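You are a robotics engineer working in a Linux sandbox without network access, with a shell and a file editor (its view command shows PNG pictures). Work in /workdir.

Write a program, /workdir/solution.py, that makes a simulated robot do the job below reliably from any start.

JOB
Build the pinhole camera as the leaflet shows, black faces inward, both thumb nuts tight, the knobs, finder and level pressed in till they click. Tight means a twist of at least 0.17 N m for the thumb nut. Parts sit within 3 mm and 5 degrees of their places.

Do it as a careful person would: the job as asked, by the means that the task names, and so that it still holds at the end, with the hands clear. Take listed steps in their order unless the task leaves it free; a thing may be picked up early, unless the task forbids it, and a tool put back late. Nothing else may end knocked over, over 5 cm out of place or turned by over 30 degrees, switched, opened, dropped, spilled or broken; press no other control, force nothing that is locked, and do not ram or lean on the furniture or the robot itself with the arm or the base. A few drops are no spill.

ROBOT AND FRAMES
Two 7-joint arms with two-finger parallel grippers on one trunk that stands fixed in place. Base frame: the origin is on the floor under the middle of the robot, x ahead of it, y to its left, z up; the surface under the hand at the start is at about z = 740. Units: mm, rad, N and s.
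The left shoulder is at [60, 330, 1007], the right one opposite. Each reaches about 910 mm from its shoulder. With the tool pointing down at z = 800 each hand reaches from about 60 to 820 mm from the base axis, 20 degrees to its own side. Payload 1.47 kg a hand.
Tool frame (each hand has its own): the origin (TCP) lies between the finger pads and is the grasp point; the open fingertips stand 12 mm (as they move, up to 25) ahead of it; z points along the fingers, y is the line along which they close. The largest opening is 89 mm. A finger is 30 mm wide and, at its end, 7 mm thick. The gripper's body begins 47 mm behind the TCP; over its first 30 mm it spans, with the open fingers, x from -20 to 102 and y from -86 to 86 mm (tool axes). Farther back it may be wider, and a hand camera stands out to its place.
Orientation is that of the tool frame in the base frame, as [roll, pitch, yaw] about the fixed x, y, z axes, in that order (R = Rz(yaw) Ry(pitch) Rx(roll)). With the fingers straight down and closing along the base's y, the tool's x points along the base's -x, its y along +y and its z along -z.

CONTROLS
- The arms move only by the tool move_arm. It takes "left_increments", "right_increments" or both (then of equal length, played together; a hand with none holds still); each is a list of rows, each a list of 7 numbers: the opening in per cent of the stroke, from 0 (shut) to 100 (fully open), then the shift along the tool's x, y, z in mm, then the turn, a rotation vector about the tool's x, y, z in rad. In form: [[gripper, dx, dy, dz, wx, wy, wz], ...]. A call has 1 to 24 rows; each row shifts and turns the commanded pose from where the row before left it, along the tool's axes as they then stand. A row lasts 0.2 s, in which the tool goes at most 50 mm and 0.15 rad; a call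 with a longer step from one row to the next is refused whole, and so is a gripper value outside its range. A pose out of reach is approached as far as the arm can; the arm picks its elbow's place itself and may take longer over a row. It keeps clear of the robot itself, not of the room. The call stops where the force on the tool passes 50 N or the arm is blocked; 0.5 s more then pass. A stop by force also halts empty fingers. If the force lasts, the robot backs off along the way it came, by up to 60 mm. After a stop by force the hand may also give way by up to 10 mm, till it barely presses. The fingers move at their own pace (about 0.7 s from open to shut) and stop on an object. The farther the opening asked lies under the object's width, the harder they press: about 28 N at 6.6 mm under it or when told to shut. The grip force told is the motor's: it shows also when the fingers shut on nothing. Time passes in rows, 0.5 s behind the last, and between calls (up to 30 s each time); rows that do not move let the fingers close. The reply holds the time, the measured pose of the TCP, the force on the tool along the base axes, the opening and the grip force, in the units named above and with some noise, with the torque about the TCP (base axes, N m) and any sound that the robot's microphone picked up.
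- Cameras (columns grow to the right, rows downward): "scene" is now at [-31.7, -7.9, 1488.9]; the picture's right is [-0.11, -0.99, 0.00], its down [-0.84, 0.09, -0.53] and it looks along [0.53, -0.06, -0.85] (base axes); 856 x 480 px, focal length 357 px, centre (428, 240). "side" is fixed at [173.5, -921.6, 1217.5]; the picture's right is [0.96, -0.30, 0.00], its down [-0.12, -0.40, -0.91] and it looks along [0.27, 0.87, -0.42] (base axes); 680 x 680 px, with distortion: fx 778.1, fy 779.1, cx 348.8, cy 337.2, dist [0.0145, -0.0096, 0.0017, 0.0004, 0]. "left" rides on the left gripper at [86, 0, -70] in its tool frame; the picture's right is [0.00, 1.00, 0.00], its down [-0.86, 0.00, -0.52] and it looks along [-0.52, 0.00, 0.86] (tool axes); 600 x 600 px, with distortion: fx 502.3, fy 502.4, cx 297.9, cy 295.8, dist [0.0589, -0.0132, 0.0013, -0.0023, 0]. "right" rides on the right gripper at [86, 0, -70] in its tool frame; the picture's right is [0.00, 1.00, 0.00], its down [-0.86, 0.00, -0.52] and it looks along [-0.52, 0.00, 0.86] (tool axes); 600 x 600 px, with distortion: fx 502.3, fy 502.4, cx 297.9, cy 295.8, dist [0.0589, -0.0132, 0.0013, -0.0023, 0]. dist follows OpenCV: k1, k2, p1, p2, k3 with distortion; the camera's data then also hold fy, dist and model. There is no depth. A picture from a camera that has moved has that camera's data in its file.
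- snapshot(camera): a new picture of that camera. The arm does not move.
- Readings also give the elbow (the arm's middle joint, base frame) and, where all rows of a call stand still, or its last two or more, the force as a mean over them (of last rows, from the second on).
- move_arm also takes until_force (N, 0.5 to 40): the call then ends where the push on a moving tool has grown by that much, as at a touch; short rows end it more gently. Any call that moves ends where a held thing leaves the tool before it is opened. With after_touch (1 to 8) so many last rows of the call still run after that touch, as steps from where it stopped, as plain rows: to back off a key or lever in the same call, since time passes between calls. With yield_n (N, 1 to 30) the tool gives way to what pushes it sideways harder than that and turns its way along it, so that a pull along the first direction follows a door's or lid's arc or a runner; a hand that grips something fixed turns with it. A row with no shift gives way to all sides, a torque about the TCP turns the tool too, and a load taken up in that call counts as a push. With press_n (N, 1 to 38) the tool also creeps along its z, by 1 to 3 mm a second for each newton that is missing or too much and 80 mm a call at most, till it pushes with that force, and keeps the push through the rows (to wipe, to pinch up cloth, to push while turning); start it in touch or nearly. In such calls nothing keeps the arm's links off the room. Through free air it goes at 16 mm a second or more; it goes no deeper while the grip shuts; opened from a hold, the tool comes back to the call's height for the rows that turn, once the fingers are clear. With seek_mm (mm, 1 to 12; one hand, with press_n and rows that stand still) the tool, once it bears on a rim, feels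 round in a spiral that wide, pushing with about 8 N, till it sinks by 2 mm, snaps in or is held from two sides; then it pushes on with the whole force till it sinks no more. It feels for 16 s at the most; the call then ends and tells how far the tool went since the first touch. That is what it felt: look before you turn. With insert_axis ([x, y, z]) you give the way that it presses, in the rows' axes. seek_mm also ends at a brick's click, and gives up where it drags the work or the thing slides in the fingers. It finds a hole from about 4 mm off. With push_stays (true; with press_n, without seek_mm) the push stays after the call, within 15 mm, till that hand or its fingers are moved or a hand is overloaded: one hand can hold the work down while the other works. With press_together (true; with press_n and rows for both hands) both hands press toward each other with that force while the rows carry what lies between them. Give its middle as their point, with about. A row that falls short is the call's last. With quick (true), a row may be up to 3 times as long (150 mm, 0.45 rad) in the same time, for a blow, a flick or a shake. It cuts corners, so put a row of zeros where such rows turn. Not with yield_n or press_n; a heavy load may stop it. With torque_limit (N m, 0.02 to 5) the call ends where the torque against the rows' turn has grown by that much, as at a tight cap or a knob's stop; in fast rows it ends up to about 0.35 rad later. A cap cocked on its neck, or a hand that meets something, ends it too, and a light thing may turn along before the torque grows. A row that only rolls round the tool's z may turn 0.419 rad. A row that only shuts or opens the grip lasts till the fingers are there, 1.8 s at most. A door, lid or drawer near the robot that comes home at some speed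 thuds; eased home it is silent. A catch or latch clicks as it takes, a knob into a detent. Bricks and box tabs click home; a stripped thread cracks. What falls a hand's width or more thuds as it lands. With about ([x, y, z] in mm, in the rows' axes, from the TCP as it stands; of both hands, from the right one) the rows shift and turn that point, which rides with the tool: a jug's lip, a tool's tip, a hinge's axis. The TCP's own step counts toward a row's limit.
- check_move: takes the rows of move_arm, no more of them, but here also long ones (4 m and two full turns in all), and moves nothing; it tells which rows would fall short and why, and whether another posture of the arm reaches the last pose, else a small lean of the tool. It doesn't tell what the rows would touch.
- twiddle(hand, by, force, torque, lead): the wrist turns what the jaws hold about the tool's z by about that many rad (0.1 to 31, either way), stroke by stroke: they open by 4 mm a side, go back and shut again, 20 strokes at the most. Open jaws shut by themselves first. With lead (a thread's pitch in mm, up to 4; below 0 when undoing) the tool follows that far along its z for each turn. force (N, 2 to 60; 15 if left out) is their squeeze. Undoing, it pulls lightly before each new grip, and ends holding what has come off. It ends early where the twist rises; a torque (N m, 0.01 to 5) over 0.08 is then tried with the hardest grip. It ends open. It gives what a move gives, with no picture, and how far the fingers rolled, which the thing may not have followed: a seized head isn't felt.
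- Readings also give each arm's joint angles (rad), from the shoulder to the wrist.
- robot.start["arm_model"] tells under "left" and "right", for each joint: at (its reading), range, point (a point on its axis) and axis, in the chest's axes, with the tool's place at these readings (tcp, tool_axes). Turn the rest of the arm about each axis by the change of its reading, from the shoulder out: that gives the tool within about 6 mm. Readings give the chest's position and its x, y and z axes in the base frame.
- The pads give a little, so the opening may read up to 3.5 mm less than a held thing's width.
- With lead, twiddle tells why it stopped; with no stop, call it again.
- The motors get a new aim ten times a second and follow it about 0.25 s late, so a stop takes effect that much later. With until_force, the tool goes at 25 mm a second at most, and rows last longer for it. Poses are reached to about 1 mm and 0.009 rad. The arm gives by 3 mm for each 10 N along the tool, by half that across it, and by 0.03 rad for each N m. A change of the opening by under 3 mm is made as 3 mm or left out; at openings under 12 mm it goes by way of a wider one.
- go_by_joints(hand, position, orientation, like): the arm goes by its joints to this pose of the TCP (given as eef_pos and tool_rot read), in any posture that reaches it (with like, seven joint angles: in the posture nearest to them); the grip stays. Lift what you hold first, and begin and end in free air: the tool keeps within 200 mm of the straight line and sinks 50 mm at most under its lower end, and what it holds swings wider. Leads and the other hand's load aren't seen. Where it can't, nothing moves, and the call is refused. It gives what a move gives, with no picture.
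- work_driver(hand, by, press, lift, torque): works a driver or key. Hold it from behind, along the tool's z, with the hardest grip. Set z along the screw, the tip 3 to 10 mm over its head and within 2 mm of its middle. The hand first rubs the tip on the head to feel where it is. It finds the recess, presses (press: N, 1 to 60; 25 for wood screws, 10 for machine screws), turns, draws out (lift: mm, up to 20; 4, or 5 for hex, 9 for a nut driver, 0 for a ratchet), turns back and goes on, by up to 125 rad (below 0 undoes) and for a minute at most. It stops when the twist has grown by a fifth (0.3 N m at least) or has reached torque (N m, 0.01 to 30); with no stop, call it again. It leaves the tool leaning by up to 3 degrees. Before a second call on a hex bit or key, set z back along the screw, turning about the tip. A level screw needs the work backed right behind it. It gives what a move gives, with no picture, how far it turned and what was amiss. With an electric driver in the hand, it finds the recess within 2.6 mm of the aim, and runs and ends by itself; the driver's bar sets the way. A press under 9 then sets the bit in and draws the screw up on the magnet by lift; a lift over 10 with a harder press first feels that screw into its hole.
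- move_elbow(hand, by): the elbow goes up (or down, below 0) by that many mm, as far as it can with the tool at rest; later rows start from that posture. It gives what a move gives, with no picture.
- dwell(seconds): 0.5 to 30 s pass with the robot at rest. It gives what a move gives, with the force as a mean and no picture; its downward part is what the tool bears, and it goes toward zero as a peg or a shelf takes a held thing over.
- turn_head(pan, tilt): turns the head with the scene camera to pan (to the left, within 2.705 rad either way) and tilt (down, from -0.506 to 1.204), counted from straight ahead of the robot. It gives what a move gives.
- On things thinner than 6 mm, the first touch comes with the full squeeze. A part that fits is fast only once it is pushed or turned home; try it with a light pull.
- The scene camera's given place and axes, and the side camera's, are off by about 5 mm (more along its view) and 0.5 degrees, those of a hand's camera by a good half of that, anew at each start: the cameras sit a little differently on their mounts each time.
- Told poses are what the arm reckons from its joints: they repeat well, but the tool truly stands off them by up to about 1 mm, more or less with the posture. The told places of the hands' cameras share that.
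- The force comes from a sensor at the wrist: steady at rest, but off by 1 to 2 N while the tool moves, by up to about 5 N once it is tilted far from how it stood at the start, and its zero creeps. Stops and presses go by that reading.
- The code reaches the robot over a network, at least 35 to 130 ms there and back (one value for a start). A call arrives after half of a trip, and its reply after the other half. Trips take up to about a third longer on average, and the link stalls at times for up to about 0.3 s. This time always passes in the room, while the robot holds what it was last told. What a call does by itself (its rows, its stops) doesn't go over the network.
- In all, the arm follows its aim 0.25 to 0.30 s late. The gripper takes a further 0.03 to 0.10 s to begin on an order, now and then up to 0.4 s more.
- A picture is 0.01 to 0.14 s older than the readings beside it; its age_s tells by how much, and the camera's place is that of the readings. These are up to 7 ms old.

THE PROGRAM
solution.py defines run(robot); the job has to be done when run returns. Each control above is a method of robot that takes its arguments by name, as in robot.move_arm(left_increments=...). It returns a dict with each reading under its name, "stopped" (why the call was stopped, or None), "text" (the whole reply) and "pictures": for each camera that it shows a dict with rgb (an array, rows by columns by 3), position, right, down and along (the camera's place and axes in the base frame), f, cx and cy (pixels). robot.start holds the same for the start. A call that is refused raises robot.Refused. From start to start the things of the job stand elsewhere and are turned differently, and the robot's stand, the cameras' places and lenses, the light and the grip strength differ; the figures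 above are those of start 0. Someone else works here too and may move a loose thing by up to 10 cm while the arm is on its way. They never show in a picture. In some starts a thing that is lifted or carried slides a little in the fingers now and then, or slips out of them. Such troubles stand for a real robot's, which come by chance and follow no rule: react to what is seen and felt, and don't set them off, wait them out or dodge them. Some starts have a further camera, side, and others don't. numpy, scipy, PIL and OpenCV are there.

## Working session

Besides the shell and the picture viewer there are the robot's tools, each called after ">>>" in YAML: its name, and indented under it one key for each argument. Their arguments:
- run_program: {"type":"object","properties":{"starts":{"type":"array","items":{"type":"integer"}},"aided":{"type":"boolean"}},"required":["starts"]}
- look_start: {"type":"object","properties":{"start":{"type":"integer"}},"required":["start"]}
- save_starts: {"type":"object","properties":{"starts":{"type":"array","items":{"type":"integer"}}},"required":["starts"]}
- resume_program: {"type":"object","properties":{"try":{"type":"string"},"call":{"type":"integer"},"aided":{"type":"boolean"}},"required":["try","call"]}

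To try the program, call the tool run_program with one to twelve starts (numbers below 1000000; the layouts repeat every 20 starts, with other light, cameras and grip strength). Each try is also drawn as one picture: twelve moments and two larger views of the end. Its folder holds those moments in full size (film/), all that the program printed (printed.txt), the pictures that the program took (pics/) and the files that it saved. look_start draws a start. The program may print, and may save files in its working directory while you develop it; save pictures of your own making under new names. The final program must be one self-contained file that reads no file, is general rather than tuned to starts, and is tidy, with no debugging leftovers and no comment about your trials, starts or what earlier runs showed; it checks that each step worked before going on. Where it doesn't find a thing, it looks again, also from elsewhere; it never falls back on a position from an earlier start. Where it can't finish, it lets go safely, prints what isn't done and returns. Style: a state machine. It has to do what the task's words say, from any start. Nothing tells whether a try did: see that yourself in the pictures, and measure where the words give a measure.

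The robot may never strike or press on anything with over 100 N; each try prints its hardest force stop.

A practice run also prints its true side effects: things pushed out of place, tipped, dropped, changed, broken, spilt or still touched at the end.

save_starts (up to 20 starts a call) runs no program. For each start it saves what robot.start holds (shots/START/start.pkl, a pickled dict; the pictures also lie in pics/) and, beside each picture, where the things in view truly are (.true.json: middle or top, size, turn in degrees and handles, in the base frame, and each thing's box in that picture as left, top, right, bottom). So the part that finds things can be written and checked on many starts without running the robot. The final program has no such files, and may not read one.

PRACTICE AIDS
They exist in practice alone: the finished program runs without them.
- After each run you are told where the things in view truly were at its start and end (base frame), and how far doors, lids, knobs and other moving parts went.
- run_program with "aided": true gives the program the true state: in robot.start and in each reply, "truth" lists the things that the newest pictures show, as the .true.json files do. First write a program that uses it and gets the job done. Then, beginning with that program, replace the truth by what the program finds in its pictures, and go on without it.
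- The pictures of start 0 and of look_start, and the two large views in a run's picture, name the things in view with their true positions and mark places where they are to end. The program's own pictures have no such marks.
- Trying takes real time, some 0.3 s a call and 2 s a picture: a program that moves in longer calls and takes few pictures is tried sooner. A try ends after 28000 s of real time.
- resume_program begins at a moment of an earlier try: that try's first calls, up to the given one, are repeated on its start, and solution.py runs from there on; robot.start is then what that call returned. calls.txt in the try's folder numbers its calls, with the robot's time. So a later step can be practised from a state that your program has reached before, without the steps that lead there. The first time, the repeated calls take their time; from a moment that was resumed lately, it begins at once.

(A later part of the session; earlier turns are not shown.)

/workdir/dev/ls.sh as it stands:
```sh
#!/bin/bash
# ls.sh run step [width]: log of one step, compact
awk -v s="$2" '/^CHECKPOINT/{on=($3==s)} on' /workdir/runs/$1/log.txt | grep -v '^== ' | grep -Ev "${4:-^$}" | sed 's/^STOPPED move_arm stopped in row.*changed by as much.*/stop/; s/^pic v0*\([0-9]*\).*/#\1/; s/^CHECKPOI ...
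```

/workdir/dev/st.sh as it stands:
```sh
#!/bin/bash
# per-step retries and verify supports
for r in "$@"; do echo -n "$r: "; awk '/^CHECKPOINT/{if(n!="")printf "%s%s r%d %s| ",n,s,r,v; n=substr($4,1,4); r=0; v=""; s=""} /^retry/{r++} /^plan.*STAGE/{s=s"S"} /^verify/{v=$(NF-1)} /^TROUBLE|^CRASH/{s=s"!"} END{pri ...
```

>>> run_program:
  starts: [64,65,66,67,68,69,70,71,72,73,74,75]

```text
start 64: the program ran to its end; ended at 1553 s after 905 calls; force stops 0; side effects: none; picture: runs/036_start64/film.png
truly, at the start (base frame, mm): camera base middle [526.0, -84.0, 790.0], turned 1.0 degrees; end block middle [705.0, -301.0, 775.0], turned -114.0 degrees; light baffle middle [430.0, 335.0, 778.0], turned 0.0 degrees; film roller middle [430.0, -360.0, 790.0], turned -90.0 degrees; end block middle [288.0, -37.0, 775.0], turned -173.0 degrees; light baffle middle [430.0, 255.0, 778.0], turned 0.0 degrees; film roller middle [430.0, -420.0, 790.0], turned -90.0 degrees; film roll middle [327.0, 126.0, 772.0], turned -88.0 degrees; empty spool middle [430.0, 145.0, 794.0], turned -90.0 degrees; front panel middle [676.0, 169.0, 749.0], turned -89.0 degrees; window panel middle [585.0, 290.0, 779.0], turned -90.0 degrees; pinhole plate middle [509.0, 145.0, 778.0], turned -90.0 degrees; sliding shutter middle [584.0, 145.0, 792.0], turned -90.0 degrees; top plate middle [572.0, -325.0, 772.0], turned -90.0 degrees; thumb nut middle [373.0, -83.0, 747.0], turned 119.0 degrees; thumb nut middle [390.0, -296.0, 751.0], turned -75.0 degrees
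truly, at the end (base frame, mm): camera base middle [525.0, -86.0, 790.0], turned -1.0 degrees; end block middle [605.0, -88.0, 789.0], turned -1.0 degrees; light baffle middle [556.0, -93.0, 788.0], turned -1.0 degrees; film roller middle [495.0, -69.0, 786.0], turned -91.0 degrees; end block middle [445.0, -85.0, 789.0], turned 179.0 degrees; light baffle middle [494.0, -92.0, 788.0], turned -1.0 degrees; film roller middle [556.0, -71.0, 786.0], turned -66.0 degrees; film roll middle [473.0, -85.0, 786.0], turned -146.0 degrees; empty spool middle [578.0, -87.0, 786.0], turned -118.0 degrees; front panel middle [525.0, -111.0, 789.0], turned -1.0 degrees; window panel middle [526.0, -61.0, 789.0], turned 179.0 degrees; pinhole plate middle [525.0, -107.0, 788.0], turned 179.0 degrees; sliding shutter middle [525.0, -116.0, 802.0], turned -1.0 degrees; top plate middle [525.0, -86.0, 828.0], turned -1.0 degrees; thumb nut middle [445.0, -85.0, 839.0], turned -109.0 degrees; thumb nut middle [605.0, -87.0, 839.0], turned 111.0 degrees
unjam: the knob sticks 15.1 mm over its seat
The camera is built.

start 65: the program ran to its end; ended at 2278 s after 1450 calls; force stops 0; side effects: none; picture: runs/036_start65/film.png
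truly, at the start (base frame, mm): camera base middle [426.0, 107.0, 790.0], turned -100.0 degrees; end block middle [597.0, 249.0, 775.0], turned 34.0 degrees; light baffle middle [292.0, 460.0, 778.0], turned 7.0 degrees; film roller middle [455.0, -175.0, 790.0], turned -89.0 degrees; end block middle [534.0, 119.0, 775.0], turned -97.0 degrees; light baffle middle [301.0, 381.0, 778.0], turned 7.0 degrees; film roller middle [457.0, -235.0, 790.0], turned -89.0 degrees; film roll middle [612.0, 73.0, 772.0], turned 7.0 degrees; empty spool middle [314.0, 272.0, 794.0], turned -83.0 degrees; front panel middle [377.0, 425.0, 779.0], turned -83.0 degrees; window panel middle [451.0, 434.0, 779.0], turned -83.0 degrees; pinhole plate middle [393.0, 281.0, 778.0], turned -83.0 degrees; sliding shutter middle [467.0, 290.0, 792.0], turned -83.0 degrees; top plate middle [597.0, -136.0, 772.0], turned -89.0 degrees; thumb nut middle [297.0, -149.0, 747.0], turned -148.0 degrees; thumb nut middle [319.0, -319.0, 747.0], turned 85.0 degrees
truly, at the end (base frame, mm): camera base middle [433.0, 120.0, 790.0], turned -107.0 degrees; end block middle [410.0, 43.0, 789.0], turned -106.0 degrees; light baffle middle [418.0, 92.0, 788.0], turned -107.0 degrees; film roller middle [457.0, 145.0, 786.0], turned -62.0 degrees; end block middle [456.0, 197.0, 789.0], turned 73.0 degrees; light baffle middle [436.0, 151.0, 788.0], turned 73.0 degrees; film roller middle [439.0, 86.0, 786.0], turned -39.0 degrees; film roll middle [448.0, 171.0, 787.0], turned 60.0 degrees; empty spool middle [418.0, 69.0, 786.0], turned -68.0 degrees; front panel middle [409.0, 127.0, 789.0], turned -106.0 degrees; window panel middle [457.0, 112.0, 789.0], turned 74.0 degrees; pinhole plate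 middle [413.0, 125.0, 788.0], turned -106.0 degrees; sliding shutter middle [465.0, 289.0, 792.0], turned -84.0 degrees; top plate middle [433.0, 119.0, 828.0], turned -107.0 degrees; thumb nut middle [456.0, 196.0, 839.0], turned -40.0 degrees; thumb nut middle [410.0, 43.0, 839.0], turned -121.0 degrees
unjam: the spool sticks 10.0 mm over its seat
grip: the fingers met something
unjam: the spool sticks 9.8 mm over its seat
unjam: the spool sticks 8.6 mm over its seat
grip: the fingers met something
grip: the part has slipped out of the fingers
approach: the shutter isn't seen before the fingers
inspect: the shutter isn't where it was seen
inspect: the shutter isn't where it was seen
inspect: the shutter isn't where it was seen
inspect: the shutter isn't where it was seen
inspect: the shutter isn't where it was seen
search: no shutter is found
search: no shutter is found
Not done: shutter

start 66: the program ran to its end; ended at 1548 s after 638 calls; force stops 0; side effects: none; picture: runs/036_start66/film.png
truly, at the start (base frame, mm): camera base middle [272.0, -122.0, 790.0], turned 80.0 degrees; end block middle [398.0, -72.0, 775.0], turned 63.0 degrees; light baffle middle [279.0, 323.0, 778.0], turned 12.0 degrees; film roller middle [378.0, -322.0, 790.0], turned -89.0 degrees; end block middle [585.0, 35.0, 775.0], turned -112.0 degrees; light baffle middle [295.0, 244.0, 778.0], turned 12.0 degrees; film roller middle [379.0, -382.0, 790.0], turned -89.0 degrees; film roll middle [272.0, -252.0, 772.0], turned -81.0 degrees; empty spool middle [317.0, 136.0, 794.0], turned -78.0 degrees; front panel middle [356.0, 513.0, 749.0], turned -18.0 degrees; window panel middle [440.0, 310.0, 779.0], turned -78.0 degrees; pinhole plate middle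 [395.0, 152.0, 778.0], turned -78.0 degrees; sliding shutter middle [468.0, 167.0, 792.0], turned -78.0 degrees; top plate middle [520.0, -285.0, 772.0], turned -89.0 degrees; thumb nut middle [583.0, -249.0, 747.0], turned 170.0 degrees; thumb nut middle [299.0, -341.0, 747.0], turned -57.0 degrees
truly, at the end (base frame, mm): camera base middle [271.0, -114.0, 790.0], turned 78.0 degrees; end block middle [254.0, -192.0, 789.0], turned -102.0 degrees; light baffle middle [284.0, -85.0, 788.0], turned -102.0 degrees; film roller middle [249.0, -141.0, 786.0], turned -58.0 degrees; end block middle [288.0, -36.0, 789.0], turned 78.0 degrees; light baffle middle [271.0, -145.0, 788.0], turned -102.0 degrees; film roller middle [262.0, -80.0, 786.0], turned -43.0 degrees; film roll middle [260.0, -165.0, 787.0], turned 123.0 degrees; empty spool middle [282.0, -62.0, 786.0], turned -123.0 degrees; front panel middle [295.0, -119.0, 789.0], turned 78.0 degrees; window panel middle [247.0, -109.0, 789.0], turned -102.0 degrees; pinhole plate middle [291.0, -118.0, 788.0], turned -102.0 degrees; sliding shutter middle [468.0, 167.0, 792.0], turned -78.0 degrees; top plate middle [271.0, -113.0, 828.0], turned 78.0 degrees; thumb nut middle [287.0, -35.0, 839.0], turned 22.0 degrees; thumb nut middle [254.0, -192.0, 839.0], turned 102.0 degrees
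make_plan: no way to take the knob
make_plan: no way to take the knob
make_plan: no way to take the knob
make_plan: no way to take the knob
make_plan: no way to take the knob
make_plan: no way to take the knob
make_plan: no way to take the knob
make_plan: no way to take the knob
make_plan: no way to take the knob
Not done: knob, level, finder, shutter

start 67: the program ran to its end; ended at 1388 s after 772 calls; force stops 0; side effects: none; picture: runs/036_start67/film.png
truly, at the start (base frame, mm): camera base middle [450.0, 171.0, 790.0], turned 2.0 degrees; end block middle [440.0, 14.0, 775.0], turned 150.0 degrees; light baffle middle [397.0, 502.0, 778.0], turned 4.0 degrees; film roller middle [430.0, -210.0, 790.0], turned -90.0 degrees; end block middle [341.0, -167.0, 775.0], turned 106.0 degrees; light baffle middle [403.0, 422.0, 778.0], turned 4.0 degrees; film roller middle [430.0, -270.0, 790.0], turned -90.0 degrees; film roll middle [639.0, 284.0, 772.0], turned 142.0 degrees; empty spool middle [411.0, 312.0, 794.0], turned -86.0 degrees; front panel middle [342.0, 338.0, 749.0], turned -84.0 degrees; window panel middle [555.0, 468.0, 779.0], turned -86.0 degrees; pinhole plate middle [490.0, 318.0, 778.0], turned -86.0 degrees; sliding shutter middle [564.0, 323.0, 792.0], turned -86.0 degrees; top plate middle [572.0, -175.0, 772.0], turned -90.0 degrees; thumb nut middle [674.0, 89.0, 747.0], turned 130.0 degrees; thumb nut middle [653.0, -8.0, 747.0], turned 81.0 degrees
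truly, at the end (base frame, mm): camera base middle [450.0, 180.0, 790.0], turned 5.0 degrees; end block middle [371.0, 172.0, 789.0], turned -175.0 degrees; light baffle middle [482.0, 177.0, 788.0], turned 6.0 degrees; film roller middle [418.0, 193.0, 786.0], turned -34.0 degrees; end block middle [530.0, 188.0, 789.0], turned 6.0 degrees; light baffle middle [420.0, 171.0, 788.0], turned 6.0 degrees; film roller middle [480.0, 199.0, 786.0], turned -33.0 degrees; film roll middle [398.0, 175.0, 786.0], turned -148.0 degrees; empty spool middle [503.0, 186.0, 786.0], turned -110.0 degrees; front panel middle [453.0, 155.0, 789.0], turned 5.0 degrees; window panel middle [448.0, 205.0, 789.0], turned -174.0 degrees; pinhole plate middle [452.0, 160.0, 788.0], turned -175.0 degrees; sliding shutter middle [453.0, 150.0, 802.0], turned 5.0 degrees; top plate middle [450.0, 180.0, 828.0], turned 6.0 degrees; thumb nut middle [371.0, 173.0, 839.0], turned -111.0 degrees; thumb nut middle [530.0, 188.0, 839.0], turned -111.0 degrees
grip: the grip missed
inspect: the thumb nut isn't where it was seen
The camera is built.

start 68: the program ran to its end; ended at 1315 s after 726 calls; force stops 0; side effects: none; picture: runs/036_start68/film.png
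truly, at the start (base frame, mm): camera base middle [362.0, -24.0, 790.0], turned 0.0 degrees; end block middle [590.0, 74.0, 775.0], turned -21.0 degrees; light baffle middle [340.0, 449.0, 778.0], turned -19.0 degrees; film roller middle [380.0, -260.0, 790.0], turned -90.0 degrees; end block middle [401.0, 101.0, 775.0], turned 142.0 degrees; light baffle middle [314.0, 373.0, 778.0], turned -19.0 degrees; film roller middle [380.0, -320.0, 790.0], turned -90.0 degrees; film roll middle [527.0, -45.0, 772.0], turned 151.0 degrees; empty spool middle [279.0, 269.0, 794.0], turned -109.0 degrees; front panel middle [644.0, 417.0, 749.0], turned 115.0 degrees; window panel middle [472.0, 357.0, 779.0], turned -109.0 degrees; pinhole plate middle [354.0, 244.0, 778.0], turned -109.0 degrees; sliding shutter middle [424.0, 220.0, 792.0], turned -109.0 degrees; top plate middle [522.0, -225.0, 772.0], turned -90.0 degrees; thumb nut middle [514.0, 45.0, 747.0], turned 15.0 degrees; thumb nut middle [248.0, -166.0, 747.0], turned -150.0 degrees
truly, at the end (base frame, mm): camera base middle [362.0, -27.0, 790.0], turned -1.0 degrees; end block middle [442.0, -29.0, 789.0], turned -1.0 degrees; light baffle middle [393.0, -34.0, 788.0], turned -2.0 degrees; film roller middle [332.0, -10.0, 786.0], turned -81.0 degrees; end block middle [282.0, -25.0, 789.0], turned 179.0 degrees; light baffle middle [331.0, -33.0, 788.0], turned 179.0 degrees; film roller middle [393.0, -12.0, 786.0], turned -61.0 degrees; film roll middle [309.0, -25.0, 787.0], turned -154.0 degrees; empty spool middle [415.0, -28.0, 786.0], turned -136.0 degrees; front panel middle [361.0, -52.0, 789.0], turned -1.0 degrees; window panel middle [363.0, -2.0, 789.0], turned 179.0 degrees; pinhole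 plate middle [361.0, -47.0, 788.0], turned 179.0 degrees; sliding shutter middle [361.0, -57.0, 802.0], turned -1.0 degrees; top plate middle [362.0, -27.0, 828.0], turned -1.0 degrees; thumb nut middle [442.0, -28.0, 839.0], turned 138.0 degrees; thumb nut middle [282.0, -25.0, 839.0], turned 3.0 degrees
The camera is built.

start 69: the program ran to its end; ended at 1407 s after 806 calls; force stops 0; side effects: none; picture: runs/036_start69/film.png
truly, at the start (base frame, mm): camera base middle [541.0, -52.0, 790.0], turned 81.0 degrees; end block middle [669.0, -234.0, 775.0], turned -142.0 degrees; light baffle middle [337.0, 308.0, 778.0], turned 6.0 degrees; film roller middle [430.0, -410.0, 790.0], turned -90.0 degrees; end block middle [399.0, -59.0, 775.0], turned 61.0 degrees; light baffle middle [346.0, 228.0, 778.0], turned 6.0 degrees; film roller middle [430.0, -470.0, 790.0], turned -90.0 degrees; film roll middle [684.0, -130.0, 772.0], turned -33.0 degrees; empty spool middle [358.0, 119.0, 794.0], turned -84.0 degrees; front panel middle [626.0, 216.0, 749.0], turned 75.0 degrees; window panel middle [496.0, 280.0, 779.0], turned -84.0 degrees; pinhole plate middle [437.0, 127.0, 778.0], turned -84.0 degrees; sliding shutter middle [511.0, 135.0, 792.0], turned -84.0 degrees; top plate middle [572.0, -375.0, 772.0], turned -90.0 degrees; thumb nut middle [414.0, -234.0, 747.0], turned 38.0 degrees; thumb nut middle [465.0, -345.0, 765.0], turned -105.0 degrees
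truly, at the end (base frame, mm): camera base middle [536.0, -50.0, 790.0], turned 77.0 degrees; end block middle [554.0, 27.0, 789.0], turned 77.0 degrees; light baffle middle [549.0, -22.0, 788.0], turned -103.0 degrees; film roller middle [514.0, -77.0, 786.0], turned -76.0 degrees; end block middle [518.0, -128.0, 789.0], turned -103.0 degrees; light baffle middle [536.0, -82.0, 788.0], turned 77.0 degrees; film roller middle [528.0, -17.0, 786.0], turned -42.0 degrees; film roll middle [525.0, -101.0, 786.0], turned -14.0 degrees; empty spool middle [548.0, 2.0, 786.0], turned -120.0 degrees; front panel middle [561.0, -56.0, 789.0], turned 77.0 degrees; window panel middle [512.0, -45.0, 789.0], turned -103.0 degrees; pinhole plate middle [556.0, -55.0, 788.0], turned -103.0 degrees; sliding shutter middle [566.0, -57.0, 802.0], turned -103.0 degrees; top plate middle [536.0, -50.0, 828.0], turned 77.0 degrees; thumb nut middle [519.0, -128.0, 839.0], turned 108.0 degrees; thumb nut middle [554.0, 28.0, 839.0], turned 35.0 degrees
approach: the finder isn't seen before the fingers
inspect: the finder isn't where it was seen
The camera is built.

start 70: the program ran to its end; ended at 459 s after 315 calls; force stops 0; side effects: none; picture: runs/036_start70/film.png
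truly, at the start (base frame, mm): camera base middle [461.0, 34.0, 790.0], turned -76.0 degrees; end block middle [637.0, 39.0, 775.0], turned 178.0 degrees; light baffle middle [461.0, 456.0, 778.0], turned 4.0 degrees; film roller middle [487.0, -286.0, 790.0], turned -87.0 degrees; end block middle [638.0, 159.0, 775.0], turned 164.0 degrees; light baffle middle [466.0, 376.0, 778.0], turned 4.0 degrees; film roller middle [490.0, -346.0, 790.0], turned -87.0 degrees; film roll middle [356.0, 215.0, 772.0], turned -109.0 degrees; empty spool middle [473.0, 267.0, 794.0], turned -86.0 degrees; front panel middle [349.0, 321.0, 775.0], turned -119.0 degrees; window panel middle [619.0, 421.0, 779.0], turned -86.0 degrees; pinhole plate middle [552.0, 272.0, 778.0], turned -86.0 degrees; sliding shutter middle [626.0, 276.0, 792.0], turned -86.0 degrees; top plate middle [627.0, -243.0, 772.0], turned -87.0 degrees; thumb nut middle [294.0, -123.0, 747.0], turned 126.0 degrees; thumb nut middle [554.0, -198.0, 765.0], turned 4.0 degrees
truly, at the end (base frame, mm): camera base middle [462.0, 34.0, 790.0], turned -75.0 degrees; end block middle [482.0, -44.0, 789.0], turned -76.0 degrees; light baffle middle [464.0, 2.0, 788.0], turned -75.0 degrees; film roller middle [470.0, 68.0, 786.0], turned -45.0 degrees; end block middle [442.0, 111.0, 789.0], turned 105.0 degrees; light baffle middle [448.0, 62.0, 788.0], turned 105.0 degrees; film roller middle [485.0, 8.0, 786.0], turned -45.0 degrees; film roll middle [449.0, 85.0, 786.0], turned -72.0 degrees; empty spool middle [476.0, -17.0, 786.0], turned -103.0 degrees; front panel middle [349.0, 321.0, 775.0], turned -119.0 degrees; window panel middle [619.0, 421.0, 779.0], turned -86.0 degrees; pinhole plate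 middle [553.0, 272.0, 778.0], turned -86.0 degrees; sliding shutter middle [627.0, 276.0, 792.0], turned -86.0 degrees; top plate middle [626.0, -244.0, 772.0], turned -87.0 degrees; thumb nut middle [294.0, -123.0, 747.0], turned 126.0 degrees; thumb nut middle [554.0, -198.0, 765.0], turned 4.0 degrees
make_plan: no way to take the front panel
make_plan: no way to take the front panel
make_plan: no way to take the front panel
make_plan: no way to take the front panel
make_plan: no way to take the front panel
make_plan: no way to take the front panel
make_plan: no way to take the front panel
make_plan: no way to take the front panel
make_plan: no way to take the front panel
Not done: front panel, window panel, pinhole plate, top plate, thumb nut, thumb nut, knob, knob, level, finder, shutter

start 71: the program ran to its end; ended at 1338 s after 753 calls; force stops 0; side effects: none; picture: runs/036_start71/film.png
truly, at the start (base frame, mm): camera base middle [454.0, 28.0, 790.0], turned 165.0 degrees; end block middle [641.0, 111.0, 775.0], turned 75.0 degrees; light baffle middle [498.0, 450.0, 778.0], turned 6.0 degrees; film roller middle [429.0, -265.0, 790.0], turned -93.0 degrees; end block middle [714.0, -167.0, 775.0], turned -42.0 degrees; light baffle middle [506.0, 370.0, 778.0], turned 6.0 degrees; film roller middle [426.0, -325.0, 790.0], turned -93.0 degrees; film roll middle [634.0, -23.0, 772.0], turned 46.0 degrees; empty spool middle [518.0, 261.0, 794.0], turned -84.0 degrees; front panel middle [374.0, 191.0, 749.0], turned -114.0 degrees; window panel middle [657.0, 422.0, 779.0], turned -84.0 degrees; pinhole plate middle [597.0, 269.0, 778.0], turned -84.0 degrees; sliding shutter middle [671.0, 277.0, 792.0], turned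 -84.0 degrees; top plate middle [572.0, -237.0, 772.0], turned -93.0 degrees; thumb nut middle [386.0, -233.0, 747.0], turned -118.0 degrees; thumb nut middle [491.0, -329.0, 765.0], turned 95.0 degrees
truly, at the end (base frame, mm): camera base middle [446.0, 36.0, 790.0], turned 159.0 degrees; end block middle [521.0, 6.0, 789.0], turned -21.0 degrees; light baffle middle [420.0, 53.0, 788.0], turned -22.0 degrees; film roller middle [469.0, 10.0, 786.0], turned -92.0 degrees; end block middle [372.0, 65.0, 789.0], turned 159.0 degrees; light baffle middle [477.0, 31.0, 788.0], turned -22.0 degrees; film roller middle [411.0, 33.0, 786.0], turned -66.0 degrees; film roll middle [495.0, 17.0, 787.0], turned -56.0 degrees; empty spool middle [397.0, 55.0, 786.0], turned 50.0 degrees; front panel middle [456.0, 59.0, 789.0], turned 159.0 degrees; window panel middle [438.0, 12.0, 789.0], turned -21.0 degrees; pinhole plate middle [455.0, 54.0, 788.0], turned 159.0 degrees; sliding shutter middle [458.0, 64.0, 802.0], turned -21.0 degrees; top plate middle [447.0, 36.0, 828.0], turned 159.0 degrees; thumb nut middle [521.0, 7.0, 839.0], turned 6.0 degrees; thumb nut middle [372.0, 65.0, 839.0], turned -128.0 degrees
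The camera is built.

start 72: the program ran to its end; ended at 1443 s after 812 calls; force stops 0; side effects: none; picture: runs/036_start72/film.png
truly, at the start (base frame, mm): camera base middle [483.0, -54.0, 790.0], turned -161.0 degrees; end block middle [638.0, -66.0, 775.0], turned 162.0 degrees; light baffle middle [471.0, 410.0, 778.0], turned 7.0 degrees; film roller middle [480.0, -310.0, 790.0], turned -90.0 degrees; end block middle [420.0, 68.0, 775.0], turned -152.0 degrees; light baffle middle [482.0, 331.0, 778.0], turned 7.0 degrees; film roller middle [480.0, -370.0, 790.0], turned -90.0 degrees; film roll middle [349.0, 146.0, 772.0], turned 88.0 degrees; empty spool middle [496.0, 222.0, 794.0], turned -83.0 degrees; front panel middle [567.0, 82.0, 749.0], turned 152.0 degrees; window panel middle [631.0, 386.0, 779.0], turned -83.0 degrees; pinhole plate middle [575.0, 232.0, 778.0], turned -83.0 degrees; sliding shutter middle [649.0, 242.0, 792.0], turned -83.0 degrees; top plate middle [622.0, -275.0, 772.0], turned -90.0 degrees; thumb nut middle [529.0, -373.0, 765.0], turned -12.0 degrees; thumb nut middle [688.0, -6.0, 747.0], turned 79.0 degrees
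truly, at the end (base frame, mm): camera base middle [479.0, -58.0, 790.0], turned -161.0 degrees; end block middle [556.0, -33.0, 789.0], turned 19.0 degrees; light baffle middle [448.0, -62.0, 788.0], turned 18.0 degrees; film roller middle [514.0, -63.0, 786.0], turned -81.0 degrees; end block middle [404.0, -84.0, 789.0], turned -162.0 degrees; light baffle middle [507.0, -43.0, 788.0], turned 19.0 degrees; film roller middle [455.0, -83.0, 786.0], turned -56.0 degrees; film roll middle [530.0, -41.0, 786.0], turned 150.0 degrees; empty spool middle [430.0, -76.0, 786.0], turned -132.0 degrees; front panel middle [472.0, -34.0, 789.0], turned -161.0 degrees; window panel middle [488.0, -82.0, 789.0], turned 19.0 degrees; pinhole plate middle [474.0, -39.0, 788.0], turned -161.0 degrees; sliding shutter middle [471.0, -29.0, 802.0], turned 19.0 degrees; top plate middle [480.0, -58.0, 828.0], turned -161.0 degrees; thumb nut middle [404.0, -84.0, 839.0], turned 177.0 degrees; thumb nut middle [555.0, -33.0, 839.0], turned -172.0 degrees
The camera is built.

start 73: the program ran to its end; ended at 1421 s after 826 calls; force stops 0; side effects: none; picture: runs/036_start73/film.png
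truly, at the start (base frame, mm): camera base middle [493.0, -57.0, 790.0], turned -91.0 degrees; end block middle [341.0, -60.0, 775.0], turned 174.0 degrees; light baffle middle [451.0, 383.0, 778.0], turned -4.0 degrees; film roller middle [432.0, -355.0, 790.0], turned -86.0 degrees; end block middle [655.0, 76.0, 775.0], turned 143.0 degrees; light baffle middle [445.0, 303.0, 778.0], turned -4.0 degrees; film roller middle [437.0, -415.0, 790.0], turned -86.0 degrees; film roll middle [371.0, 281.0, 772.0], turned 132.0 degrees; empty spool middle [438.0, 194.0, 794.0], turned -94.0 degrees; front panel middle [353.0, 428.0, 749.0], turned -87.0 degrees; window panel middle [603.0, 327.0, 779.0], turned -94.0 degrees; pinhole plate middle [517.0, 188.0, 778.0], turned -94.0 degrees; sliding shutter middle [591.0, 183.0, 792.0], turned -94.0 degrees; top plate middle [571.0, -310.0, 772.0], turned -86.0 degrees; thumb nut middle [372.0, -477.0, 747.0], turned 28.0 degrees; thumb nut middle [590.0, -125.0, 747.0], turned 134.0 degrees
truly, at the end (base frame, mm): camera base middle [492.0, -58.0, 790.0], turned -92.0 degrees; end block middle [489.0, -138.0, 789.0], turned -91.0 degrees; light baffle middle [484.0, -88.0, 788.0], turned -91.0 degrees; film roller middle [509.0, -27.0, 786.0], turned -72.0 degrees; end block middle [494.0, 22.0, 789.0], turned 89.0 degrees; light baffle middle [486.0, -27.0, 788.0], turned 88.0 degrees; film roller middle [507.0, -89.0, 786.0], turned -69.0 degrees; film roll middle [493.0, -5.0, 786.0], turned 156.0 degrees; empty spool middle [490.0, -110.0, 786.0], turned -118.0 degrees; front panel middle [466.0, -58.0, 789.0], turned -92.0 degrees; window panel middle [517.0, -59.0, 789.0], turned 88.0 degrees; pinhole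 plate middle [472.0, -58.0, 788.0], turned -92.0 degrees; sliding shutter middle [461.0, -58.0, 802.0], turned -92.0 degrees; top plate middle [492.0, -58.0, 828.0], turned -92.0 degrees; thumb nut middle [489.0, -138.0, 839.0], turned 168.0 degrees; thumb nut middle [494.0, 22.0, 839.0], turned -5.0 degrees
grip: the grip missed
inspect: the front panel isn't where it was seen
The camera is built.

start 74: the program ran to its end; ended at 1396 s after 813 calls; force stops 0; side effects: none; picture: runs/036_start74/film.png
truly, at the start (base frame, mm): camera base middle [286.0, -178.0, 790.0], turned -97.0 degrees; end block middle [380.0, 12.0, 775.0], turned 98.0 degrees; light baffle middle [363.0, 361.0, 778.0], turned -1.0 degrees; film roller middle [385.0, -360.0, 790.0], turned -90.0 degrees; end block middle [615.0, 54.0, 775.0], turned 45.0 degrees; light baffle middle [361.0, 281.0, 778.0], turned -1.0 degrees; film roller middle [386.0, -420.0, 790.0], turned -90.0 degrees; film roll middle [276.0, 223.0, 772.0], turned -74.0 degrees; empty spool middle [359.0, 171.0, 794.0], turned -91.0 degrees; front panel middle [601.0, 226.0, 775.0], turned -114.0 degrees; window panel middle [517.0, 312.0, 779.0], turned -91.0 degrees; pinhole plate middle [438.0, 169.0, 778.0], turned -91.0 degrees; sliding shutter middle [512.0, 167.0, 792.0], turned -91.0 degrees; top plate middle [527.0, -325.0, 772.0], turned -90.0 degrees; thumb nut middle [389.0, -107.0, 747.0], turned 146.0 degrees; thumb nut middle [324.0, -497.0, 747.0], turned 54.0 degrees
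truly, at the end (base frame, mm): camera base middle [291.0, -176.0, 790.0], turned -96.0 degrees; end block middle [300.0, -97.0, 789.0], turned 83.0 degrees; light baffle middle [282.0, -206.0, 788.0], turned -95.0 degrees; film roller middle [310.0, -147.0, 786.0], turned -72.0 degrees; end block middle [283.0, -255.0, 789.0], turned -96.0 degrees; light baffle middle [288.0, -145.0, 788.0], turned 84.0 degrees; film roller middle [304.0, -209.0, 786.0], turned -51.0 degrees; film roll middle [297.0, -124.0, 786.0], turned 120.0 degrees; empty spool middle [286.0, -229.0, 786.0], turned -140.0 degrees; front panel middle [267.0, -174.0, 789.0], turned -96.0 degrees; window panel middle [316.0, -179.0, 789.0], turned 84.0 degrees; pinhole plate middle [272.0, -174.0, 788.0], turned -96.0 degrees; sliding shutter middle [262.0, -174.0, 802.0], turned -96.0 degrees; top plate middle [292.0, -176.0, 828.0], turned -96.0 degrees; thumb nut middle [300.0, -97.0, 839.0], turned -52.0 degrees; thumb nut middle [283.0, -256.0, 839.0], turned -49.0 degrees
The camera is built.

start 75: the program ran to its end; ended at 721 s after 557 calls; force stops 0; side effects: none; picture: runs/036_start75/film.png
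truly, at the start (base frame, mm): camera base middle [506.0, -61.0, 790.0], turned 103.0 degrees; end block middle [381.0, -125.0, 775.0], turned 83.0 degrees; light baffle middle [413.0, 342.0, 778.0], turned 1.0 degrees; film roller middle [430.0, -360.0, 790.0], turned -90.0 degrees; end block middle [319.0, -30.0, 775.0], turned 172.0 degrees; light baffle middle [415.0, 262.0, 778.0], turned 1.0 degrees; film roller middle [430.0, -420.0, 790.0], turned -90.0 degrees; film roll middle [608.0, -28.0, 772.0], turned -130.0 degrees; empty spool middle [418.0, 152.0, 794.0], turned -89.0 degrees; front panel middle [770.0, 214.0, 749.0], turned -95.0 degrees; window panel middle [569.0, 300.0, 779.0], turned -89.0 degrees; pinhole plate middle [497.0, 154.0, 778.0], turned -89.0 degrees; sliding shutter middle [572.0, 155.0, 792.0], turned -89.0 degrees; top plate middle [572.0, -325.0, 772.0], turned -90.0 degrees; thumb nut middle [635.0, -111.0, 747.0], turned -122.0 degrees; thumb nut middle [368.0, -370.0, 747.0], turned -31.0 degrees
truly, at the end (base frame, mm): camera base middle [506.0, -62.0, 790.0], turned 103.0 degrees; end block middle [525.0, -140.0, 789.0], turned -77.0 degrees; light baffle middle [506.0, -30.0, 788.0], turned -77.0 degrees; film roller middle [498.0, -96.0, 786.0], turned -66.0 degrees; end block middle [489.0, 17.0, 789.0], turned 104.0 degrees; light baffle middle [520.0, -90.0, 788.0], turned 104.0 degrees; film roller middle [484.0, -35.0, 786.0], turned -67.0 degrees; film roll middle [519.0, -114.0, 786.0], turned -56.0 degrees; empty spool middle [494.0, -10.0, 786.0], turned -101.0 degrees; front panel middle [531.0, -56.0, 789.0], turned 103.0 degrees; window panel middle [483.0, -68.0, 789.0], turned -77.0 degrees; pinhole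 plate middle [496.0, 154.0, 778.0], turned -88.0 degrees; sliding shutter middle [568.0, 156.0, 792.0], turned -88.0 degrees; top plate middle [572.0, -325.0, 772.0], turned -90.0 degrees; thumb nut middle [635.0, -111.0, 747.0], turned -122.0 degrees; thumb nut middle [368.0, -370.0, 747.0], turned -31.0 degrees
grip: the part has slipped out of the fingers
approach: the pinhole plate isn't seen before the fingers
inspect: the pinhole plate isn't where it was seen
inspect: the pinhole plate isn't where it was seen
inspect: the pinhole plate isn't where it was seen
inspect: the pinhole plate isn't where it was seen
inspect: the pinhole plate isn't where it was seen
inspect: the pinhole plate isn't where it was seen
inspect: the pinhole plate isn't where it was seen
Not done: pinhole plate, top plate, thumb nut, thumb nut, knob, knob, level, finder, shutter
```

```bash
cd /workdir/dev; ./st.sh 036_start{64..75}; ./ls.sh 036_start65 18 110 '^base|^host' | cut -c1-3500; ./ls.sh 036_start75 10 110 '^base|^host' | cut -c1-3000
```

```text
036_start64: roll r0 0.79| roll r0 0.80| baff r0 0.49| baff r0 0.51| film r0 0.70| spoo r0 0.87| end r0 0.55| end r0 0.74| fronSS r1 0.75| wind r0 0.98| pinh r0 0.85| top r0 0.82| thum r0 0.78| thumS r0 0.80| knob r0 | knob r0 | knobS r0 0.73| knob! r12 0.67| leve r0 0.66| findS r6 0.80| shut r0 0.65
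036_start65: roll r0 0.88| roll r0 0.90| baff r0 0.86| baff r0 0.96| film r0 0.78| spoo!!S!!!S r58 0.75| end r0 0.68| end r0 0.70| fron r0 0.68| wind r0 0.96| pinh r0 0.65| top r1 0.84| thum r0 0.71| thum r0 0.79| knob r0 | knob r0 | knobS r0 0.76| knobS r0 0.78| leve r2 0.64| findS r1 0.74| shut!!!!!!!!! r0 
036_start66: roll r0 0.76| roll r0 0.79| baff r0 0.95| baff r0 0.93| film r0 0.74| spoo r0 0.74| end r0 0.78| end r0 0.82| fronS r0 0.74| wind r0 0.98| pinh r0 0.45| top r1 0.85| thum r0 0.79| thum r0 0.84| knob r0 | knob r0 | knob r0 0.70| knob!!!!!!!!! r0 
036_start67: roll r0 0.66| roll r0 0.66| baff r0 0.51| baff r0 0.52| film r0 0.62| spoo r0 0.87| end r0 0.72| end r0 0.77| fronS r0 0.73| wind r0 0.98| pinh r0 0.76| top r0 0.88| thum!! r0 0.72| thum r0 0.79| knob r0 | knob r0 | knob r0 0.65| knobS r3 0.81| leve r1 0.73| findS r1 0.78| shut r0 0.63
036_start68: roll r0 0.76| roll r0 0.73| baff r0 0.42| baff r0 0.49| film r0 0.69| spoo r0 0.88| end r0 0.73| end r0 0.66| fronSS r0 0.76| wind r0 0.98| pinh r0 0.82| top r0 0.84| thum r0 0.68| thum r0 0.75| knob r0 | knob r0 | knob r0 0.74| knobS r0 0.83| leve r0 0.80| find r0 0.89| shut r0 0.59
036_start69: roll r0 0.74| roll r0 0.80| baff r0 0.60| baff r1 0.46| film r1 0.69| spoo r0 0.88| end r0 0.78| end r0 0.69| fronSS r0 0.75| wind r0 0.98| pinh r0 0.55| top r0 0.85| thum r0 0.76| thum r0 0.80| knob r0 | knob r0 | knob r1 0.60| knobS r0 0.67| leve r0 0.69| findS!! r9 0.88| shut r0 0.62
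036_start70: roll r0 0.75| roll r0 0.70| baff r0 0.97| baff r0 0.90| film r0 0.78| spoo r0 0.73| end r0 0.70| end r0 0.77| fron!!!!!!!!! r0 
036_start71: roll r0 0.82| roll r0 0.89| baff r0 0.94| baff r0 0.94| film r0 0.70| spoo r0 0.75| end r0 0.72| end r0 0.80| fronS r1 0.74| wind r0 0.95| pinh r0 0.90| top r0 0.88| thum r0 0.78| thum r0 0.77| knob r0 | knob r0 | knobS r0 0.75| knobS r0 0.74| leve r0 0.72| findS r0 0.83| shut r0 0.64
036_start72: roll r0 0.90| roll r0 0.89| baff r0 0.94| baff r0 0.94| film r0 0.81| spoo r0 0.76| end r0 0.82| end r0 0.68| fronS r0 0.75| wind r0 0.98| pinh r0 0.77| top r1 0.84| thum r0 0.78| thum r0 0.77| knob r0 | knob r0 | knobS r6 0.84| knob r1 0.78| leve r2 0.78| findS r8 0.78| shut r0 0.54
036_start73: roll r0 0.87| roll r0 0.84| baff r0 0.92| baff r0 0.96| film r0 0.79| spoo r0 0.74| end r0 0.70| end r0 0.87| fronS!!SS r0 0.78| wind r0 0.98| pinh r0 0.61| top r0 0.87| thum r0 0.81| thum r0 0.79| knob r0 | knob r0 | knobS r0 0.74| knob r8 0.51| leve r0 0.72| findS r0 0.76| shut r0 0.62
036_start74: roll r0 0.82| roll r0 0.68| baff r0 0.92| baff r0 0.90| film r3 0.73| spoo r0 0.88| end r0 0.71| end r0 0.72| fron r1 0.71| wind r0 0.97| pinh r1 0.92| top r0 0.86| thum r0 0.75| thum r2 0.75| knob r0 | knob r0 | knob r0 0.68| knobS r1 0.79| leve r0 0.73| findS r0 0.78| shut r0 0.68
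036_start75: roll r0 0.86| roll r0 0.89| baff r0 0.66| baff r0 0.88| film r1 0.75| spoo r0 0.72| end r0 0.84| end r0 0.70| fronS r0 0.75| wind r0 0.98| pinh!!!!!!!!! r0 
CK step 18 shutter call 1242|plan shutter  left 2.69 tip [0.0 0.0 84.0] tilts 0.00 0.00 gap 24 early 2.00|approach shutter moved [-1.2 -1.4 0.0] 3.65 zz 1.00 merit 1.22 0.73 0.49 -0.81|#174|gap 8.00 8 [0.6 -0.2 0.0]|STOPPED move_arm stopped in row 5 (left hand): the held thing left the tool; the commanded pose is now the mea|TROUBLE grip the part has slipped out of the fingers|seek shutter [464.6 286.2 810.0] 1.00 1.49 0.91 0.58|#175|leaning 0.68 0.78 (3.59 0.04)|inspect shutter moved [0.1 1.2 0.0] 0.07 zz 1.00 merit 1.35 0.67 0.68 -0.98|#176|leaning 0.50 0.58 (2.92 0.06)|inspect shutter moved [0.1 1.2 0.0] 0.47 zz 1.00 merit 1.23 0.72 0.50 -1.04|#177|plan shutter  left 2.56 tip [0.0 0.0 84.0] tilts 0.11 0.00 gap 24 early 2.00|approach shutter NOT FOUND [-1.1 7.3 0.0] 2.98 zz 1.00 merit 0.77 0.53 0.24 -1.01|#178|TROUBLE approach the shutter isn't seen before the fingers|leaning 0.38 0.39 (4.47 0.04)|inspect shutter NOT FOUND [-0.7 3.7 -0.0] 0.69 zz 1.00 merit 0.87 0.53 0.38 -0.34|#179|leaning 0.32 0.35 (1.74 0.01)|inspect shutter NOT FOUND [-0.4 1.7 0.0] 2.01 zz 1.00 merit 0.82 0.50 0.32 -0.65|#180|TROUBLE inspect the shutter isn't where it was seen|#181|#182|#183|#184|#185|#186|#187|seek shutter [776.0 -373.2 788.0] 1.00 1.15 0.43 0.72|leaning 0.35 0.39 (9.78 0.03)|inspect shutter NOT FOUND [9.3 2.1 0.0] 1.45 zz 1.00 merit 0.20 0.00 0.35 -0.15|#188|leaning 0.41 0.44 (12.13 0.01)|inspect shutter NOT FOUND [10.1 1.8 0.0] 1.66 zz 1.00 merit 0.41 0.00 0.41 -0.46|#189|TROUBLE inspect the shutter isn't where it was seen|#190|#191|#192|#193|#194|#195|seek shutter [809.5 -393.4 743.9] -0.00 0.88 0.28 0.61|leaning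 0.42 0.43 (0.84 0.01)|inspect shutter moved [-0.2 6.0 44.1] 91.38 zz 1.00 merit 0.93 0.51 0.42 -0.45|#196|leaning 0.15 0.17 (4.88 0.13)|told apart (-27.26 -30.89) 0.00 1832.41|inspect shutter NOT FOUND [-8.5 8.4 0.0] 179.28 zz -0.00 merit -0.55 -0.70 0.15 -0.84|#197|TROUBLE inspect the shutter isn't where it was seen|#198|#199|#200|#201|#202|#203|seek shutter [460.4 289.6 810.0] 1.00 0.65 0.51 0.50|leaning 0.64 0.76 (3.35 0.04)|inspect shutter moved [5.8 -1.7 0.4] 2.23 zz 1.00 merit 1.23 0.47 0.76 -0.96|#204|leaning 0.42 0.48 (3.12 0.05)|inspect shutter NOT FOUND [4.3 -1.7 0.0] 0.58 zz 1.00 merit 0.85 0.43 0.42 -1.00|#205|TROUBLE inspect the shutter isn't where it was seen|#206|#207|#208|#209|#210|#211|#212|seek shutter [775.5 -373.6 788.0] 1.00 0.74 0.39 0.70|leaning 0.51 0.55 (1.07 0.02)|inspect shutter NOT FOUND [6.1 10.1 0.0] 0.17 zz 1.00 merit 0.29 0.00 0.51 -0.03|#213|leaning 0.36 0.49 (11.22 0.02)|inspect shutter NOT FOUND [-1.0 1.2 9.1] 3.06 zz 1.00 merit 0.15 -0.34 0.49 -0.73|#214|TROUBLE inspect the shutter isn't where it was seen|#215|#216|#217|#218|#219|#220|TROUBLE search no shutter is found|#221|#222|#223|#224|#225|#226|#227|TROUBLE search no shutter is found|
CK step 10 pinhole plate call 351|plan pinhole plate  left 4.45 tip [0.0 0.0 56.7] tilts 0.00 0.00 gap 18.50 early 16.00|approach pinhole plate moved [-1.2 0.1 -0.0] 3.27 zz 1.00 merit 1.00 0.83 0.49 0.13|#57|gap 3.20 2.50 [0.6 0.0 0.3]|STOPPED move_arm stopped in row 4 (left hand): the held thing left the tool; the commanded pose is now the mea|TROUBLE grip the part has slipped out of the fingers|#58|seek pinhole plate [497.4 152.5 796.3] 1.00 1.26 0.79 0.47|#59|leaning 0.45 0.64 (3.27 0.04)|inspect pinhole plate moved [0.9 -1.4 0.5] 4.03 zz 1.00 merit 0.92 0.28 0.64 -0.86|#60|leaning 0.48 0.69 (2.70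 0.03)|inspect pinhole plate moved [0.5 -0.9 -2.5] 3.56 zz 1.00 merit 1.03 0.33 0.69 -0.68|#61|plan pinhole plate  left 4.80 tip [0.0 0.0 56.7] tilts 1.78 0.00 gap 18.50 early 16.00|approach pinhole plate NOT FOUND [-0.3 4.0 -0.0] 0.18 zz 1.00 merit 0.71 0.25 0.57 -0.22|#62|TROUBLE approach the pinhole plate isn't seen before the fingers|leaning 0.65 0.58 (6.89 0.05)|inspect pinhole plate moved [-0.4 6.1 -0.0] 0.93 zz 1.00 merit 0.96 0.34 0.65 -0.34|#63|leaning 0.56 0.63 (6.47 0.02)|inspect pinhole plate NOT FOUND [-0.1 -0.4 -0.0] 0.19 zz 1.00 merit 0.84 0.28 0.56 -0.79|#64|TROUBLE inspect the pinhole plate isn't where it was seen|#65|#66|#67|#68|#69|#70|#71|seek pinhole plate [810.3 389.8 741.2] 0.00 1.01 0.40 0.61|leaning 0.63 0.55 (76.56 3.14)|told apart (1.10 0.69) -0.00 -5.65|inspect pinhole plate NOT FOUND [-5.7 -0.9 -0.0] 0.94 zz 0.00 merit 0.81 0.20 0.63 -0.38|#72|leaning 0.45 0.52 (2.42 0.08)|told apart (41.46 11.89) -0.12 -1968.75|inspect pinhole plate NOT FOUND [-0.2 -0.1 -0.0] 0.59 zz 0.00 merit 0.73 0.35 0.45 -0.27|#73|TROUBLE inspect the pinhole plate isn't where it was seen|#74|#75|#76|#77|#78|#79|#80|seek pinhole plate [842.3 394.8 741.2] -0.00 1.02 0.40 0.67|told apart (64.26 35.00) -0.15 -88.60|inspect pinhole plate moved [-0.2 -0.4 0.0] 0.06 zz -0.00 merit 0.99 0.25 0.76 -0.39|#81|leaning 0.50 0.55 (9.74 0.04)|told apart (63.65 40.54) -0.08 -34.19|inspect pinhole plate NOT FOUND [-0.2 -0.4 0.0] 0.12 zz -0.00 merit 0.71 0.27 0.50 -0.31|#82|TROUBLE inspect the pinhole plate isn't where it was seen|#83|#84|#85|#86|#87|#88|#89|seek pinhole plate [848.1 353.8 741.2] -0.00 0.79 0.32 0.69|TROUBLE inspect the pinhole plate isn't where it was seen|seek pinhole plate [810.3 325.0 774.3] 1.00 1.47 0.51 0.97|#90|leaning 0.59 0.60 (0.91 0.07)|inspect pinhole plate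 moved [0.7 -0.1 -0.0] 4.96 zz 1.00 merit 1.11 0.64 0.59 -0.20|#91|leaning 0.46 0.51 (2.33 0.05)|inspect pinhole plate NOT FOUND [-1.4 -0.9 -0.0] 7.77 zz 1.00 merit 0.13 -0.34 0.46 -0.63|#92|TROUBLE inspect the pinhole plate isn't where it was seen|#93|#94|#95|#96|#97|#98|seek pinhole plate [809.4 325.2 774.3] 1.00 1.08 0.47 0.95|leaning 0.42 0.34 (1.65 0.06)|inspect pinhole plate NOT FOUND [-4.2 11.6 -0.0] 0.02 zz 1.00 merit 0.04 -0.37 0.42 -0.49|#99|leaning 0.51 0.54 (0.90 0.01)|inspect pinhole plate NOT FOUND [-7.4 38.2 0.0] 4.09 zz 1.00 merit 0.85 0.54 0.51 -0.05|#100|TROUBLE inspe
```

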